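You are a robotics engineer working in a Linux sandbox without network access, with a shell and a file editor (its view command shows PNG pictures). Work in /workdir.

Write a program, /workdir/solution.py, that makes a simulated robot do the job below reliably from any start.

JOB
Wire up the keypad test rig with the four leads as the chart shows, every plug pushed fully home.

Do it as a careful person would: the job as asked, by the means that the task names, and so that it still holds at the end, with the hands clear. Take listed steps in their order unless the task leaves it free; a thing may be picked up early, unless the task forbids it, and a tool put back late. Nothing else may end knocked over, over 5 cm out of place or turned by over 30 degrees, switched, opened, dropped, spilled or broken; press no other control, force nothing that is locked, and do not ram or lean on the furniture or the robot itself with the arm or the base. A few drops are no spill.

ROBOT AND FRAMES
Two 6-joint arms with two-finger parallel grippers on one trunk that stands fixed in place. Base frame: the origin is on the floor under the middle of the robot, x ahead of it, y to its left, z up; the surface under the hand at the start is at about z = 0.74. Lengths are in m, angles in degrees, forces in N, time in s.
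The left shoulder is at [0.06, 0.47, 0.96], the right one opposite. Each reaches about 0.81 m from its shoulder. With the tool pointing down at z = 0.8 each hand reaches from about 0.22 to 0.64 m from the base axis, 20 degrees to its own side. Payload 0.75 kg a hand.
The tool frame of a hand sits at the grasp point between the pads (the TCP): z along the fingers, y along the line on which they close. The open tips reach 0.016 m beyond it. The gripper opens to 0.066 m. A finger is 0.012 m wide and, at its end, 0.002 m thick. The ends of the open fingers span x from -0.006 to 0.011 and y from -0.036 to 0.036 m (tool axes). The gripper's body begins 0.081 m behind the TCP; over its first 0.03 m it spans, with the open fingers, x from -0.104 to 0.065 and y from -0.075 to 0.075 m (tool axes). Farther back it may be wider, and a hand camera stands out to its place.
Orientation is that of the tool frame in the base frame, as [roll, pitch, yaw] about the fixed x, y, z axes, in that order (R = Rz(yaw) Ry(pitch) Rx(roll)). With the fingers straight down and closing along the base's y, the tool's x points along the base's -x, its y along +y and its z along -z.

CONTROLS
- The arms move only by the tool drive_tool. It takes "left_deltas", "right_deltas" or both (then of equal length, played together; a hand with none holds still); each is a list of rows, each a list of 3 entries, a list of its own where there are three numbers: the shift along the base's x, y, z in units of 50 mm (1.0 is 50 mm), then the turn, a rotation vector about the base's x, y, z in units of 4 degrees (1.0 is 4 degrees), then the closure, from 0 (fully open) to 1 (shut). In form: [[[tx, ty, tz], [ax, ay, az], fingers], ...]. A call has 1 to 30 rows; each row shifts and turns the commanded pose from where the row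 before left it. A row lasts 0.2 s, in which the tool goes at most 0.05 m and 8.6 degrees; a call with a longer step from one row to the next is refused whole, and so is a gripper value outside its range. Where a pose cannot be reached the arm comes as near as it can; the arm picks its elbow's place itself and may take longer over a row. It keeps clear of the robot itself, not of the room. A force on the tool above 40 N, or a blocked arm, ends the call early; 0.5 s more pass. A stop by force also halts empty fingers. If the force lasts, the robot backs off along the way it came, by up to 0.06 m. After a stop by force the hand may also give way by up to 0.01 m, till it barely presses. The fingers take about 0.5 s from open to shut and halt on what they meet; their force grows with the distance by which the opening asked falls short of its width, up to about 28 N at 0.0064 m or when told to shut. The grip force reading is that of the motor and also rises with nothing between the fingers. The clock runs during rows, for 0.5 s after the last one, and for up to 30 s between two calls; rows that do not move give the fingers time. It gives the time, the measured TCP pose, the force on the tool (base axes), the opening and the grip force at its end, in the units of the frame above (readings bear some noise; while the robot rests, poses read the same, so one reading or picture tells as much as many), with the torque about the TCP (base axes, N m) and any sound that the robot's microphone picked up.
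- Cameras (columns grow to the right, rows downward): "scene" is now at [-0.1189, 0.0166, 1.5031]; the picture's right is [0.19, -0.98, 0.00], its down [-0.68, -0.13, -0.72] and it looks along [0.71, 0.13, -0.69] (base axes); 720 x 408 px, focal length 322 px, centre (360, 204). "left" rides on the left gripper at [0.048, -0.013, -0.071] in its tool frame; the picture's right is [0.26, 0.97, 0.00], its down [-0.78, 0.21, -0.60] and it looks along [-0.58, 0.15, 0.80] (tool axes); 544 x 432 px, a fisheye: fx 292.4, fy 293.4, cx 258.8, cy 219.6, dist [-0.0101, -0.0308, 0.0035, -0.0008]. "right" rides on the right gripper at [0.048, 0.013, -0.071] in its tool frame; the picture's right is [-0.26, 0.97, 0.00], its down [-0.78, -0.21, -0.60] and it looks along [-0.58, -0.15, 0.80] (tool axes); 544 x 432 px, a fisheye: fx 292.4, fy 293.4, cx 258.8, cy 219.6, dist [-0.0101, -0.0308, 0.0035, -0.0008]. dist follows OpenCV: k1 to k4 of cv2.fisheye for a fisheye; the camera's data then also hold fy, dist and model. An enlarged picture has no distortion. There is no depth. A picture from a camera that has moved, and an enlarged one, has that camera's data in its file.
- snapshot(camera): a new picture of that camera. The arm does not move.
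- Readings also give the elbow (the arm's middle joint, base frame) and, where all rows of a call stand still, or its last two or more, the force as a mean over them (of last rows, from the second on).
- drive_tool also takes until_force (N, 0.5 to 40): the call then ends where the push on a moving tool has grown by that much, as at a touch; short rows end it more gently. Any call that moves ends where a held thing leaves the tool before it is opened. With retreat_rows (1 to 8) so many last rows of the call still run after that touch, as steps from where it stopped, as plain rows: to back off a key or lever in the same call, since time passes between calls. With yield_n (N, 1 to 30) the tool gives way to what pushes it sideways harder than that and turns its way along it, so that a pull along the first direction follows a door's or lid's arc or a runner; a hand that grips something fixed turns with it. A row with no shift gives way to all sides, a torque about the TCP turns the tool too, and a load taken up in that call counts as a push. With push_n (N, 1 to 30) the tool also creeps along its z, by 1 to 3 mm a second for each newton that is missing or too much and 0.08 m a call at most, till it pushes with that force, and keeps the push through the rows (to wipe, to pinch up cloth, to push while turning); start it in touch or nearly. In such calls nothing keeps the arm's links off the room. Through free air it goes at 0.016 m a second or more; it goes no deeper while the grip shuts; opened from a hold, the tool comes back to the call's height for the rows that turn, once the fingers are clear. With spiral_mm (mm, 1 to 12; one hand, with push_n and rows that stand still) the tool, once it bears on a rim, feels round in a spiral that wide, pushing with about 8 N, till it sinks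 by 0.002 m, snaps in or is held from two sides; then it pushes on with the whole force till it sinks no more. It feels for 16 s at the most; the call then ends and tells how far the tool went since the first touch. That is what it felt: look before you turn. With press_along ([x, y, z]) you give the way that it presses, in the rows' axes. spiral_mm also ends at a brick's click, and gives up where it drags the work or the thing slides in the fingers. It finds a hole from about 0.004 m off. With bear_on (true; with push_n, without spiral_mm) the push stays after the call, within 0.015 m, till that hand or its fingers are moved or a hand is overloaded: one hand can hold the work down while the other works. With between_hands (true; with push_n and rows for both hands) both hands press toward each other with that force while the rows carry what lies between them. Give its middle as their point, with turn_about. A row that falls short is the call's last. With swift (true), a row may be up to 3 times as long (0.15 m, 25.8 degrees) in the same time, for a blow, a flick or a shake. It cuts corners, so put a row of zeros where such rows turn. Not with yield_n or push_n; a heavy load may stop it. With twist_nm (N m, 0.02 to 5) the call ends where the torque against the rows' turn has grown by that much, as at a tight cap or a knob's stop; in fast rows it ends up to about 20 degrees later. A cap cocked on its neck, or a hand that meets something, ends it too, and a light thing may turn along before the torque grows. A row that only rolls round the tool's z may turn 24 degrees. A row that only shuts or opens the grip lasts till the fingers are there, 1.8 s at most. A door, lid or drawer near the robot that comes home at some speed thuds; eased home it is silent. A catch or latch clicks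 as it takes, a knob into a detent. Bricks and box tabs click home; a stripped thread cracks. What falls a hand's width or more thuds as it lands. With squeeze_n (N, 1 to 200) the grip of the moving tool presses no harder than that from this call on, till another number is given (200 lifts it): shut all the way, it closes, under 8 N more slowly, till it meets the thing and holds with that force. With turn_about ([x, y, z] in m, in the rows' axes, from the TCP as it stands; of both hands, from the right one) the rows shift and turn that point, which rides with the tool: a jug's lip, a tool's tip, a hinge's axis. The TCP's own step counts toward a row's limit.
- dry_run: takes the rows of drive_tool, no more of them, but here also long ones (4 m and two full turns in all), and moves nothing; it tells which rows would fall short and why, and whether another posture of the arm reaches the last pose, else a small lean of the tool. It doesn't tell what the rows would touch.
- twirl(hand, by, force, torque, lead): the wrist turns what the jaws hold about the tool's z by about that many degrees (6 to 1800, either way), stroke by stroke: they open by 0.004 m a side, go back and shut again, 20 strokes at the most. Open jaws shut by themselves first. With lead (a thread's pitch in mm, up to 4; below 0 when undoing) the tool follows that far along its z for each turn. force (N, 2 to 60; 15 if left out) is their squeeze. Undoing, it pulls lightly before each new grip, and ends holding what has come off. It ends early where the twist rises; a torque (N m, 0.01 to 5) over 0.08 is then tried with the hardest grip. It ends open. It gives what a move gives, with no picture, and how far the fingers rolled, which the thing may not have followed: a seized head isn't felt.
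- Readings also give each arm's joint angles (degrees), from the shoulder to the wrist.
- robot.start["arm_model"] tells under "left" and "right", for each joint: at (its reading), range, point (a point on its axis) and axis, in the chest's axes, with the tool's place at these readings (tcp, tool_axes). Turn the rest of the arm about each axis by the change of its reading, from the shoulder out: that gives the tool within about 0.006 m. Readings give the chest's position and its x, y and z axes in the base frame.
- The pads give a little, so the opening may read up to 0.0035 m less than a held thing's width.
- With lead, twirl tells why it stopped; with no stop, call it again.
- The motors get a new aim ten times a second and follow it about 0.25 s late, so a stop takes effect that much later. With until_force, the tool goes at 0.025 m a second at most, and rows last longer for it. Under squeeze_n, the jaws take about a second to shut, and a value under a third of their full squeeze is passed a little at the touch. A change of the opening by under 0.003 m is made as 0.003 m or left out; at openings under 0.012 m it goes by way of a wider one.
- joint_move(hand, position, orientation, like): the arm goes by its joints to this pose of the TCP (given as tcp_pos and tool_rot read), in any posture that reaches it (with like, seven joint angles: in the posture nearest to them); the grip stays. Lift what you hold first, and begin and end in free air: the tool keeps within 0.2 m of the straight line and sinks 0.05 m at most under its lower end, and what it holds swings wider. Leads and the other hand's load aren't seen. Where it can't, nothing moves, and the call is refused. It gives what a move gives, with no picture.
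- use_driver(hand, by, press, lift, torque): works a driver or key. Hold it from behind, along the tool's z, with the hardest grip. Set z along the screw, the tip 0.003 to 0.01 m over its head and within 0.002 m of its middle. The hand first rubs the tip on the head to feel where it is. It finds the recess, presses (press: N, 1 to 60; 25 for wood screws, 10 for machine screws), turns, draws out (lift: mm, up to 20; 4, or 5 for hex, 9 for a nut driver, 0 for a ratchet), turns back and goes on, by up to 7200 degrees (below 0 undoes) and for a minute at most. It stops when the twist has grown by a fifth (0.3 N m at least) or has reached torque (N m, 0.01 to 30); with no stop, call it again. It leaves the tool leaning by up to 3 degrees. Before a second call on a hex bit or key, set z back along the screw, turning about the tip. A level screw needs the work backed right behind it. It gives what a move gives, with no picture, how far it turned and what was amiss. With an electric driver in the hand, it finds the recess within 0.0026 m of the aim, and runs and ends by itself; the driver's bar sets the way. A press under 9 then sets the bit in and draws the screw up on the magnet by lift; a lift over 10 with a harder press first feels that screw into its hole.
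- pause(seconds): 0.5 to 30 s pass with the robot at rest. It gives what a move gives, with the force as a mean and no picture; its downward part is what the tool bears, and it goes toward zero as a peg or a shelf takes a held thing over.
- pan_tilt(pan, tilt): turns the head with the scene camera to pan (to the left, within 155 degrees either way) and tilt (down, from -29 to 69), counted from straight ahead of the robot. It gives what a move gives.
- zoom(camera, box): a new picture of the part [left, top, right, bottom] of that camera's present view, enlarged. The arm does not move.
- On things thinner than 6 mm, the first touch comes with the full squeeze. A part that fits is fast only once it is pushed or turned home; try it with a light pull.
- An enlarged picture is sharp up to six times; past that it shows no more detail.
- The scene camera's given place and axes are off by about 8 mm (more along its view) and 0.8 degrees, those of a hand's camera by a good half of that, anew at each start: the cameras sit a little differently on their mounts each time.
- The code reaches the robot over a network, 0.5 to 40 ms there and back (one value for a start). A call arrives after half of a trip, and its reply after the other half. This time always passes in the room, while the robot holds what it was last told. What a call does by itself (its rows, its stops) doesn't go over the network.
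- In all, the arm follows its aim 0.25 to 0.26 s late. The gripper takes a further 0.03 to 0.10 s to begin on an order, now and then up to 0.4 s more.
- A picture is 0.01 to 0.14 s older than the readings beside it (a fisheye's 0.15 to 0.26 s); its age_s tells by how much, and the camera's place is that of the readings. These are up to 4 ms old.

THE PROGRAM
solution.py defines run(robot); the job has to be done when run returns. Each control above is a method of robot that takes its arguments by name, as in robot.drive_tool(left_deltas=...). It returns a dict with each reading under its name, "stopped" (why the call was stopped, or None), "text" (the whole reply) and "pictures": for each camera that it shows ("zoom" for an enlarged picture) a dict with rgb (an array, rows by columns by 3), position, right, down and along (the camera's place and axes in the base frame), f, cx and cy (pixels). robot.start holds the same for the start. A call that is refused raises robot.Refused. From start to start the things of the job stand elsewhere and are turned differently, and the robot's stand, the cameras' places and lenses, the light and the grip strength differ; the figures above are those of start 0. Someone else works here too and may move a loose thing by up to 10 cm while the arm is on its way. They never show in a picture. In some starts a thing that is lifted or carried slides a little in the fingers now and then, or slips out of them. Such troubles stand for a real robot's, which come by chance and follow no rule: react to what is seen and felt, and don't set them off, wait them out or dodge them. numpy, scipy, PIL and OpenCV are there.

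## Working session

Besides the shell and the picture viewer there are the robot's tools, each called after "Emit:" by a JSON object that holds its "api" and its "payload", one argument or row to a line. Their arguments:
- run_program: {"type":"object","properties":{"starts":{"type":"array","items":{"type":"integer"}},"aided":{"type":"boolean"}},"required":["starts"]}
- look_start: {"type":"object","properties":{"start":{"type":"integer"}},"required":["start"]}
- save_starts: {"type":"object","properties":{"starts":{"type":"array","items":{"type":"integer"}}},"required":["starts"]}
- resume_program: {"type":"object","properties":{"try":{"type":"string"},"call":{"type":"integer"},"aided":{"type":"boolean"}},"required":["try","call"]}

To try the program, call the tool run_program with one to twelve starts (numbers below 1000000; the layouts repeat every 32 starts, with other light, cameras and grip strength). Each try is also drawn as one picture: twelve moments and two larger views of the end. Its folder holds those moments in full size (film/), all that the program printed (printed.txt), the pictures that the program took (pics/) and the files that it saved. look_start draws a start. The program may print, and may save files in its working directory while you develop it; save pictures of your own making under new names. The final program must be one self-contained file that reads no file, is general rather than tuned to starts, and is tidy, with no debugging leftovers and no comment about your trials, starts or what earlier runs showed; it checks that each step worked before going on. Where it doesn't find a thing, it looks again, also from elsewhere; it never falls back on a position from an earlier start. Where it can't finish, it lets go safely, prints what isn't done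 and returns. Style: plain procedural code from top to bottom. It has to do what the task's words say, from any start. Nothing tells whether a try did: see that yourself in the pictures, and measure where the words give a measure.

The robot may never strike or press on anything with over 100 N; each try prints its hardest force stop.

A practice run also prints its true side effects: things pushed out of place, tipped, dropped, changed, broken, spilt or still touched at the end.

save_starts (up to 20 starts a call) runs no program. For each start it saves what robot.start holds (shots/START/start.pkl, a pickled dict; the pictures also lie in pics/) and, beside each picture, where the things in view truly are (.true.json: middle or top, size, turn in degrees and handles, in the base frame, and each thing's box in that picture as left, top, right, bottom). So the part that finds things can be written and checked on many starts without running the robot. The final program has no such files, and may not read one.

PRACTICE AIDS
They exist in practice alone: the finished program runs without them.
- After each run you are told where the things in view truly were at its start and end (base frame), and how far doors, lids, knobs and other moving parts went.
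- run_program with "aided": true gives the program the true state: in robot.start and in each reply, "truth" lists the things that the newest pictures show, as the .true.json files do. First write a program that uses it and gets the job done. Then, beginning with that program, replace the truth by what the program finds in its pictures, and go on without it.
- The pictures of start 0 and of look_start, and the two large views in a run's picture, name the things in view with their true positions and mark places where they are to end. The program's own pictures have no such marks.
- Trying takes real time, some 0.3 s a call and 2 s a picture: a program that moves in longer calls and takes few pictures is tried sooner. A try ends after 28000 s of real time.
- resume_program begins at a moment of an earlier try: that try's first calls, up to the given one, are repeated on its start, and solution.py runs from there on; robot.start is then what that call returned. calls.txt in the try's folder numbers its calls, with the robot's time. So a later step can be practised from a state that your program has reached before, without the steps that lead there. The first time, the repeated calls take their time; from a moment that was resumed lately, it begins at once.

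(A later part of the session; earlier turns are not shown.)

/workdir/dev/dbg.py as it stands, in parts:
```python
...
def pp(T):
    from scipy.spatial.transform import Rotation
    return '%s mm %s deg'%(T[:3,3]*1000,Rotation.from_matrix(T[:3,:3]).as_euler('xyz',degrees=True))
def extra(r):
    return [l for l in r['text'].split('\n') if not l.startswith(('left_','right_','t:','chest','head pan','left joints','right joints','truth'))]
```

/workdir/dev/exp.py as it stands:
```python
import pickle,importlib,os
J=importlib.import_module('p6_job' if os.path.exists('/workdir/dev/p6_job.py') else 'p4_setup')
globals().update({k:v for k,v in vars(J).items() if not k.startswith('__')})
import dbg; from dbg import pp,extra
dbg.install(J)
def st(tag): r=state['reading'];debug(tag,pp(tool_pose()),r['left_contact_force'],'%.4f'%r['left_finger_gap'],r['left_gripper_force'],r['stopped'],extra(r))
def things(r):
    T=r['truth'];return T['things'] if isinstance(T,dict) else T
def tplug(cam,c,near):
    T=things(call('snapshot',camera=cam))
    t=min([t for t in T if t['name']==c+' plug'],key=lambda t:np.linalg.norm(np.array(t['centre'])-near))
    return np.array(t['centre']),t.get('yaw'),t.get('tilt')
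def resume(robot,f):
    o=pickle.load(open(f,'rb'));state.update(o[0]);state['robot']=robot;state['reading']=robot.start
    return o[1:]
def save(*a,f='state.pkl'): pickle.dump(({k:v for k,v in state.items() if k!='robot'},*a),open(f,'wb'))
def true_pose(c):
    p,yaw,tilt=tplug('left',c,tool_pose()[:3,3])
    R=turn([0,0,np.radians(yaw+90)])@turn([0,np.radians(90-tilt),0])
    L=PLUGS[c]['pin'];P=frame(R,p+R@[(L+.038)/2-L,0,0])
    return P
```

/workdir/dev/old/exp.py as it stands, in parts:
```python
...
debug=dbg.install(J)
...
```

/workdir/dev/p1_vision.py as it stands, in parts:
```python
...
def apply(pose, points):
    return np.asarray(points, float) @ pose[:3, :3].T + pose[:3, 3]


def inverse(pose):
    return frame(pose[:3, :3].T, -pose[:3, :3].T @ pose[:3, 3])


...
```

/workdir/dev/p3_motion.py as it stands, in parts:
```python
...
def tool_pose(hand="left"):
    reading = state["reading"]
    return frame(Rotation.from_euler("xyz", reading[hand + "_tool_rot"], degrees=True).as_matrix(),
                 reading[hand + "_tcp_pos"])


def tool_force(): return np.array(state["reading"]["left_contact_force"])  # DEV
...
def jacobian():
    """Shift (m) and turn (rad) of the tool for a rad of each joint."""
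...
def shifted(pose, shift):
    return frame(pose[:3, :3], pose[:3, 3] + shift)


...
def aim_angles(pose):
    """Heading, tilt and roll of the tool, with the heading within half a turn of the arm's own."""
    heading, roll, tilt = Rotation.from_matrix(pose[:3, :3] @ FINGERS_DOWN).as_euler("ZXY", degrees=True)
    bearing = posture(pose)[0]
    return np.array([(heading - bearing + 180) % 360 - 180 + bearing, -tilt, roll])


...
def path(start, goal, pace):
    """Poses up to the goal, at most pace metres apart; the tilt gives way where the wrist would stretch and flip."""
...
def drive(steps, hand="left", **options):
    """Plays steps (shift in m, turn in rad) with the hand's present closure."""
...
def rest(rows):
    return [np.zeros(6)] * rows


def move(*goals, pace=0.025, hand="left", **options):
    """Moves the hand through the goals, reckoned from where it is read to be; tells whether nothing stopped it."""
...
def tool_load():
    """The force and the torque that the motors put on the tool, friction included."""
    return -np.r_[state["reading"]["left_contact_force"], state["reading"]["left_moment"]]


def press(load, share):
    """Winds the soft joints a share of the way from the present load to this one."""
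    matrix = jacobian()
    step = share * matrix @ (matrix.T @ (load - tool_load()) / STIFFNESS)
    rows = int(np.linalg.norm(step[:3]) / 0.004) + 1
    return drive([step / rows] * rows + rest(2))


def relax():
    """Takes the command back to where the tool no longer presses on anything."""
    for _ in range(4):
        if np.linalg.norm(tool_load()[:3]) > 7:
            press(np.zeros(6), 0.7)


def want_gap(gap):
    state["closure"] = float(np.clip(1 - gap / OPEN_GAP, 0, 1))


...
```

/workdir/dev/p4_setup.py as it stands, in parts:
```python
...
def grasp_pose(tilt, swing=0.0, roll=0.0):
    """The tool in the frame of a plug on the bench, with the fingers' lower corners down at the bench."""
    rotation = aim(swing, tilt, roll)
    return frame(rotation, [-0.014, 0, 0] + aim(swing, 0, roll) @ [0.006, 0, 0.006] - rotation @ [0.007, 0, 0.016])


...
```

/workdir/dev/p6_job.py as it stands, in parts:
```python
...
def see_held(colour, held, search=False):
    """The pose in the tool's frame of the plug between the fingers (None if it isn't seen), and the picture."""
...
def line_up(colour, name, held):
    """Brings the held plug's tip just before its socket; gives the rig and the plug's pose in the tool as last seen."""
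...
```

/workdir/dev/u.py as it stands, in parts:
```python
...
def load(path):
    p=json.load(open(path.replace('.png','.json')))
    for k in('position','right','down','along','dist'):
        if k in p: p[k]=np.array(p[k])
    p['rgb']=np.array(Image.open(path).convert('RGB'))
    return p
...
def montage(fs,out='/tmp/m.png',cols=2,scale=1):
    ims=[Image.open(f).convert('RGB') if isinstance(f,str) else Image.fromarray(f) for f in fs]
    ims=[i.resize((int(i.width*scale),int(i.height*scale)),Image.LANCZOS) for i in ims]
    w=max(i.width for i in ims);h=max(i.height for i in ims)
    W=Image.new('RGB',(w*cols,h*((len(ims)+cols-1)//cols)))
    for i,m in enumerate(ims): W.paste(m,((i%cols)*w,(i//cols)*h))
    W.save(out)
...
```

```bash
cd /workdir; cat > solution.py <<'E'
import sys; sys.path.insert(0,'/workdir/dev')
from exp import *
def run(robot):
    resume(robot,'/workdir/runs/023_start0/s028.pkl')
    k={130.9:38,190.6:50,248.1:61,74.9:27}[round(robot.start['t'],1)]
    (picture, rig, name, colour, held, camera, gap),_=pickle.load(open('/workdir/runs/023_start0/k%03d.pkl'%k,'rb'))
    want_gap(0)
    def rep(tag,r):
        depth = apply(inverse(rig) @ tool_pose() @ held, [PLUGS[colour]["pin"], 0, 0]) - state["sockets"][name]
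        debug(tag,depth*1000,aim_angles(tool_pose()),tool_force(),r['left_moment'],extra(r)[:1],tip=colour,socket=name)
        L.append('%.0f/%.0f'%(depth[0]*1000,-tool_force()[0]))
        return 'heard' in r['text'] or r['stopped']
    def give():
        axis=rig[:3,0];M=jacobian();lever=tool_pose()[:3,:3]@held[:3,3]
        return M@(M.T@np.r_[axis,np.cross(lever,axis)]/STIFFNESS)
    def builtin(rot,side,forces=(6,9,11,13,14,15,16,17,18,19,20),sign=1):
        g=give()*sign;g[0]=0;g[1:3]*=side;g[3:]*=rot;last=2
        for f in (3,)+tuple(forces):
            r=drive([g*(f-last)/4]*4+rest(6),push_n=f,press_along=(sign*rig[:3,0]).tolist(),yield_n=1);last=f
            if rep('p%d'%f,r): return
            if sign<0 and int(L[-1].split('/')[0])<-3: return
    def own(my):
        axis=rig[:3,0]
        drive(rest(10), push_n=3, press_along=axis.tolist(), yield_n=1)
        for f in np.minimum(np.arange(15,60,3),32):
            r=press(np.r_[f,-2,-3,0,-my*f,0],.7)
            if rep('o%d'%f,r): return
    for tag,pol in (('b1,0',lambda:builtin(1,0)),('b2,0',lambda:builtin(2,0)),('b1.5,.5',lambda:builtin(1.5,.5)),('own.03',lambda:own(.03)),('b3,0',lambda:builtin(3,0)),('own.045',lambda:own(.045))):
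        L=[];pol();debug('*',tag,' '.join(L),extra(state['reading'])[:1],tip=colour,socket=name)
        relax();L=[];builtin(1.5,0,(6,8,10,12,14,16,18),-1);debug('*  out',' '.join(L))
        move(shifted(tool_pose(),[-.02,0,0]),pace=.005)
        held,_=see_held(colour,held,True)
        rig,held=line_up(colour,name,held);debug('*  held',pp(grasp_pose(26)@held),tip=colour,socket=name)
E
```

```text
(no output)
```

Emit:
{"api": "resume_program", "payload": {
  "try": "runs/023_start0",
  "call": 126,
  "aided": true
}}

```text
start 0: the program ran to its end; ended at 363 s after 263 calls; force stops 1, the hardest at 40 N; side effects: tr blue lead a is still touched; picture: runs/027_start0/film.png
truly, at the start (base frame, m): red lead middle [0.485, 0.048, 0.743]; red plug middle [0.476, 0.23, 0.746], turned 3.0 degrees; red plug middle [0.493, -0.133, 0.746], turned -177.0 degrees; yellow lead middle [0.424, 0.209, 0.743]; yellow plug middle [0.448, 0.446, 0.746], turned -6.0 degrees; yellow plug middle [0.4, -0.028, 0.746], turned 175.0 degrees; green lead middle [0.333, 0.155, 0.743]; green plug middle [0.33, 0.394, 0.746], turned 1.0 degrees; green plug middle [0.336, -0.084, 0.746], turned -179.0 degrees; blue lead middle [0.388, 0.122, 0.742]; blue plug middle [0.386, 0.395, 0.746], turned 0.0 degrees; blue plug middle [0.39, -0.151, 0.746], turned -179.0 degrees
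truly, at the end (base frame, m): red lead middle [0.485, 0.048, 0.743]; red plug middle [0.476, 0.23, 0.746], turned 3.0 degrees; red plug middle [0.493, -0.133, 0.746], turned -177.0 degrees; yellow lead middle [0.424, 0.209, 0.743]; yellow plug middle [0.448, 0.446, 0.746], turned -6.0 degrees; yellow plug middle [0.4, -0.028, 0.746], turned 175.0 degrees; green lead middle [0.359, 0.127, 0.752]; green plug middle [0.513, 0.237, 0.785], turned -91.0 degrees; green plug middle [0.335, -0.091, 0.746], turned -176.0 degrees; blue lead middle [0.383, 0.193, 0.75]; blue plug middle [0.493, 0.392, 0.785], turned -89.0 degrees; blue plug middle [0.388, -0.075, 0.746], turned -174.0 degrees; top frame middle [0.46, -0.442, 0.761], turned -90.0 degrees; green membrane middle [0.46, -0.53, 0.757], turned -90.0 degrees; parts rest middle [0.46, -0.53, 0.748], turned -90.0 degrees; blue dome sheet middle [0.46, -0.618, 0.759], turned -90.0 degrees
 149.8  * b1,0 4/11 4/20 5/22 5/17 7/26 7/30 8/17 9/-1 ['stops so far: 1, the hardest at 40 N'] TRUE [ 6.99  0.44  0.45  1.   91.  ]
 154.9  *  out 8/-12 -14/-9
 170.4  *  held [-2.33  0.34  2.5 ] mm [ 1.28 -2.13  0.72] deg TRUE [-4.   -1.    0.45  0.   91.  ]
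 183.1  * b2,0 4/13 8/12 10/26 12/15 15/31 ['heard: snap'] TRUE [13.    0.    0.45  0.   91.  ]
 192.6  *  out 13/-11 11/-10 -18/-9
 207.8  *  held [-2.    0.18  2.29] mm [-0.02 -2.44 -0.16] deg TRUE [-6.01  1.44  0.45  1.   91.  ]
 217.9  * b1.5,.5 5/13 9/12 10/23 14/26 ['heard: snap'] TRUE [11.99  0.44  0.45  1.   91.  ]
 228.3  *  out 14/-9 13/-14 -7/-10
 243.3  *  held [-2.14  0.1   2.38] mm [-0.44 -2.46 -0.29] deg TRUE [-7.01 -0.56  0.45  1.   91.  ]
 265.2  * own.03 1/13 1/12 1/22 1/21 2/25 2/29 2/31 2/30 2/35 2/35 2/29 2/36 3/25 2/36 3/32 ['stops so far: 1, the hardest at 40 N'] TRUE [-0.04 -2.33 -2.55 -3.   91.  ]
 271.6  *  out -8/-10
 286.6  *  held [-2.83 -0.11  2.36] mm [-1.06 -3.34 -1.41] deg TRUE [-5.    0.    0.45  0.   91.  ]
 294.2  * b3,0 5/11 10/9 15/25 ['heard: snap'] TRUE [11.99  0.44  0.45  1.   91.  ]
 305.0  *  out 14/-15 12/-10 -13/-9
 320.3  *  held [-2.93  0.07  2.19] mm [-0.9  -2.34 -0.74] deg TRUE [-7.01 -1.56  0.45  1.   91.  ]
 341.1  * own.045 1/14 2/13 2/26 2/25 2/25 2/28 2/34 2/32 2/30 3/30 3/32 3/34 3/33 3/36 3/33 ['stops so far: 1, the hardest at 40 N'] TRUE [-0.   -3.45 -3.   -1.   90.  ]
 347.7  *  out -8/-10
 362.8  *  held [-4.26 -0.05  1.99] mm [-1.14 -2.49 -1.19] deg TRUE [-7.02 -0.56  0.89  1.   92.  ]
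```

```bash
cd /workdir/runs/027_start0; grep 'miss\|swung\| p3 \| o15 \| o18 \| p6 \| p9 \| p11 ' log.txt | sed 's/\[.stops so far[^]]*\]//' | cut -c1-170 | tail -62
```

```text
 203.6    swung [11.4  -0.65  0.43] [-32.3, 12.4]
 204.7    miss [ 7.62  0.34 -0.19] [-20.62 327.67   0.19] mm [ 0.25 -0.32 -0.04] deg TRUE [-9.02 -1.    0.89  0.   92.  ]
 205.7    swung [ 7.4   0.33 -0.34] [-31.3, 12.6]
 206.8    miss [ 3.99  0.57 -0.97] [-16.99 327.43   0.93] mm [ 0.41 -0.46  0.  ] deg TRUE [-5.02 -1.    1.89  0.   92.  ]
 207.8    swung [ 5.11 -1.07  0.43] [-30.7, 13.4]
 210.3  p3 [ 4.92  1.11 -1.34] [-2.94 26.02  1.98] [-12.8   1.7   4.3] [-0.08, -0.16, 0.01]  TRUE [ 2.99  0.44  0.45  1.   91.  ]
 212.8  p6 [ 8.72  1.49 -1.38] [-2.76 26.11  1.71] [-12.    2.7   4.6] [-0.06, -0.12, 0.0]  TRUE [ 6.99  0.44  0.45  1.   91.  ]
 215.4  p9 [10.29  1.68 -1.37] [-2.89 25.92  2.07] [-23.2   4.6   6.1] [-0.07, -0.08, 0.0]  TRUE [ 7.99  0.44  0.45  1.   91.  ]
 217.9  p11 [14.45  2.3  -1.68] [-2.74 25.92  1.98] [-26.1   4.2   6.9] [-0.03, -0.06, -0.03] ['heard: snap'] TRUE [11.99  0.44  0.45  1.   91.  ]
 223.3  p3 [13.6   1.43 -1.25] [-2.78 26.42  2.06] [ 8.8 -3.2 -6.1] [-0.06, -0.12, -0.09]  TRUE [11.99  0.44 -0.55  1.   91.  ]
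 225.8  p6 [12.87  1.15 -1.56] [-2.97 26.32  1.88] [14.4 -3.8 -7.9] [-0.15, -0.22, -0.02]  TRUE [11.    0.    0.45  0.   91.  ]
 233.6    miss [33.78  1.13 -0.29] [-46.78 326.86   0.31] mm [-0.53 -0.19  0.02] deg TRUE [-35.02  -1.56  -0.11   1.    92.  ]
 234.8    miss [26.44  0.11  0.63] [-39.44 327.83  -0.51] mm [0.19 0.21 0.26] deg TRUE [-27.01  -0.56  -0.55   1.    91.  ]
 235.9    miss [18.84  1.37  0.2 ] [-31.84 326.55  -0.15] mm [ 0.35 -0.06  0.36] deg TRUE [-20.01  -1.56  -0.55   1.    91.  ]
 236.9    swung [18.67 -0.33  0.15] [-35.2, 12.9]
 238.1    miss [12.94  0.79  0.03] [-25.94 327.14   0.01] mm [ 0.49 -0.07  0.29] deg TRUE [-14.01  -0.56   0.45   1.    91.  ]
 239.0    swung [12.77  0.28  0.05] [-33.6, 13.3]
 240.2    miss [8.14 0.6  0.42] [-21.14 327.37  -0.36] mm [ 0.5  -0.01  0.13] deg TRUE [-10.01  -0.56   0.45   1.    91.  ]
 241.2    swung [ 6.21 -1.43 -0.83] [-34.7, 13.5]
 242.3    miss [ 5.2  -1.04 -0.79] [-18.2  328.9    0.75] mm [ 0.74 -0.46  0.58] deg TRUE [-7.02  0.44  1.89  1.   92.  ]
 243.3    swung [ 5.73 -0.44  0.71] [-32.0, 14.1]
 247.1  o15 [ 0.93 -0.91 -3.49] [-2.68 25.52  2.35] [-13.2   1.6   1.6] [-0.07, 0.0, 0.0]  TRUE [-1.01 -2.56 -2.55  1.   91.  ]
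 248.5  o18 [ 1.27 -0.85 -3.39] [-2.7  25.73  2.7 ] [-12.1   1.    6.1] [0.3, 0.45, 0.02]  TRUE [-1.01 -2.56 -2.55  1.   91.  ]
 271.6  p3 [-7.83  4.65 -0.42] [-4.74 26.16  3.59] [10.4 -2.3 -3.8] [0.07, 0.12, -0.02]  TRUE [-10.03   4.11   0.89  -2.    92.  ]
 277.0    miss [33.1   1.1   0.79] [-46.09 326.85  -0.91] mm [-0.42 -0.8   0.22] deg TRUE [-34.02  -1.56  -1.11   1.    92.  ]
 278.1    miss [25.61  1.22  0.7 ] [-38.61 326.72  -0.51] mm [-0.08  0.53  0.29] deg TRUE [-27.01  -1.56  -0.55   1.    91.  ]
 279.3    miss [18.83  0.47  0.07] [-31.83 327.54   0.02] mm [-0.12  0.09 -0.06] deg TRUE [-21.01  -0.56   0.45   1.    91.  ]
 280.3    swung [18.61  0.45 -0.07] [-33.6, 14.5]
 281.4    miss [13.9   1.27  0.19] [-26.9  326.67  -0.09] mm [0.05 0.16 0.25] deg TRUE [-16.01  -1.56   0.45   1.    91.  ]
 282.4    swung [13.01 -0.83  0.46] [-34.7, 15.0]
 283.5    miss [8.13 0.17 0.43] [-21.13 327.83  -0.42] mm [ 0.72 -0.24  0.  ] deg TRUE [-10.01  -0.56   0.45   1.    91.  ]
 284.5    swung [7.94 0.05 0.3 ] [-33.1, 15.5]
 285.6    miss [3.69 0.36 0.25] [-16.68 327.63  -0.23] mm [ 0.65 -0.2   0.06] deg TRUE [-6.01 -0.56  0.45  1.   91.  ]
 286.6    swung [ 3.08 -0.17 -0.27] [-32.7, 15.9]
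 289.1  p3 [ 5.3   0.83 -0.55] [-1.58 26.03  2.7 ] [-11.2   0.5   5.2] [0.0, -0.04, 0.05]  TRUE [ 2.99 -0.56  0.45  1.   91.  ]
 291.6  p6 [ 9.58  1.18 -0.79] [-1.34 26.73  2.5 ] [-9.1  1.3  0.4] [-0.04, -0.08, -0.02]  TRUE [ 6.99 -0.56 -0.55  1.   91.  ]
 294.2  p9 [14.72  1.69 -0.92] [-1.7  26.43  2.42] [-24.7   4.7   4.6] [-0.02, 0.0, -0.04] ['heard: snap'] TRUE [11.99  0.44  0.45  1.   91.  ]
 299.9  p3 [13.6   0.98 -0.54] [-1.94 26.62  2.32] [14.9 -3.6 -6.6] [-0.02, 0.07, 0.03]  TRUE [11.99  0.44  0.45  1.   91.  ]
 302.5  p6 [11.93  1.14 -0.72] [-1.91 26.33  2.6 ] [10.4 -2.8 -6.6] [-0.23, -0.24, -0.07]  TRUE [ 9.99  0.44  0.45  1.   91.  ]
 310.4    miss [34.62  1.16  0.92] [-47.62 326.75  -0.89] mm [-0.   -0.18  0.36] deg TRUE [-35.02  -1.56  -1.11   1.    92.  ]
 311.8    miss [25.61  1.31 -0.37] [-38.61 326.66   0.41] mm [ 0.04 -0.1   0.12] deg TRUE [-27.01  -1.56   0.45   1.    91.  ]
 313.0    miss [19.03 -0.18  0.43] [-32.03 328.18  -0.36] mm [ 0.02 -0.01  0.01] deg TRUE [-20.01  -0.56  -0.55   1.    91.  ]
 314.0    swung [18.63 -0.21  0.45] [-37.2, 13.2]
 315.1    miss [12.71  1.05  0.12] [-25.71 326.9   -0.05] mm [0.21 0.02 0.19] deg TRUE [-14.01  -1.56   0.45   1.    91.  ]
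 316.1    swung [12.18  0.27  0.22] [-35.1, 13.9]
 317.2    miss [ 7.65  1.25 -0.01] [-20.65 326.72   0.09] mm [0.22 0.08 0.1 ] deg TRUE [-9.01 -1.56  0.45  1.   91.  ]
 318.2    swung [ 6.12 -1.8  -0.8 ] [-36.7, 14.4]
 319.3    miss [ 5.53 -1.68 -0.81] [-18.53 329.5    0.82] mm [ 0.83 -0.22  0.78] deg TRUE [-7.02  1.44  1.89  1.   92.  ]
 320.3    swung [5.58 1.14 0.16] [-32.8, 14.5]
 324.1  o15 [ 1.44 -1.18 -3.48] [-2.6  25.43  2.53] [-14.4   1.9   2.1] [-0.07, 0.02, 0.01]  TRUE [-1. -3. -3.  0. 90.]
 325.4  o18 [ 1.63 -1.   -3.59] [-2.37 25.43  2.8 ] [-13.3   0.5   6.1] [0.05, 0.26, -0.11]  TRUE [-1.   -2.55 -3.    1.   90.  ]
 347.7  p3 [-8.32  6.71 -2.23] [-3.49 26.05  3.5 ] [ 9.7 -1.3 -4.9] [0.08, 0.08, 0.05]  TRUE [-11.01   6.56  -1.55  -1.    91.  ]
 353.1    miss [33.48  0.41  1.22] [-46.48 327.45  -1.23] mm [-0.06 -0.33  0.63] deg TRUE [-34.02  -0.56  -1.11   1.    92.  ]
 354.3    miss [25.6   1.62  0.17] [-38.6  326.37  -0.05] mm [-0.33  0.27  0.03] deg TRUE [-27.01  -1.56  -0.55   1.    91.  ]
 355.5    miss [19.68  0.24  0.14] [-32.68 327.81  -0.07] mm [ 0.32 -0.   -0.19] deg TRUE [-21.    -1.     0.45   0.    91.  ]
 356.5    swung [19.48  0.17  0.05] [-37.2, 13.6]
 357.6    miss [12.58  0.72  0.78] [-25.58 327.27  -0.7 ] mm [0.34 0.05 0.03] deg TRUE [-14.    -1.    -0.55   0.    91.  ]
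 358.6    swung [11.59 -0.25  0.44] [-36.1, 14.1]
 359.7    miss [ 7.77  0.41 -0.59] [-20.77 327.61   0.54] mm [ 0.37 -0.51 -0.08] deg TRUE [-10.02  -1.     1.89   0.    92.  ]
 360.7    swung [ 7.48  0.19 -0.67] [-35.2, 14.2]
 361.8    miss [ 5.04  0.16 -0.25] [-18.04 327.81   0.27] mm [ 0.39 -0.17  0.14] deg TRUE [-7.02 -0.56  0.89  1.   92.  ]
 362.8    swung [ 4.83  0.1  -0.29] [-34.4, 14.7]
```

```bash
cd /workdir/dev; python -c "
from u import *
montage(['../runs/023_start0/d%03d.jpg'%i for i in (18,20,21,22,24,27,33,38)],cols=4,scale=.9)"
```

```text
(no output)
```

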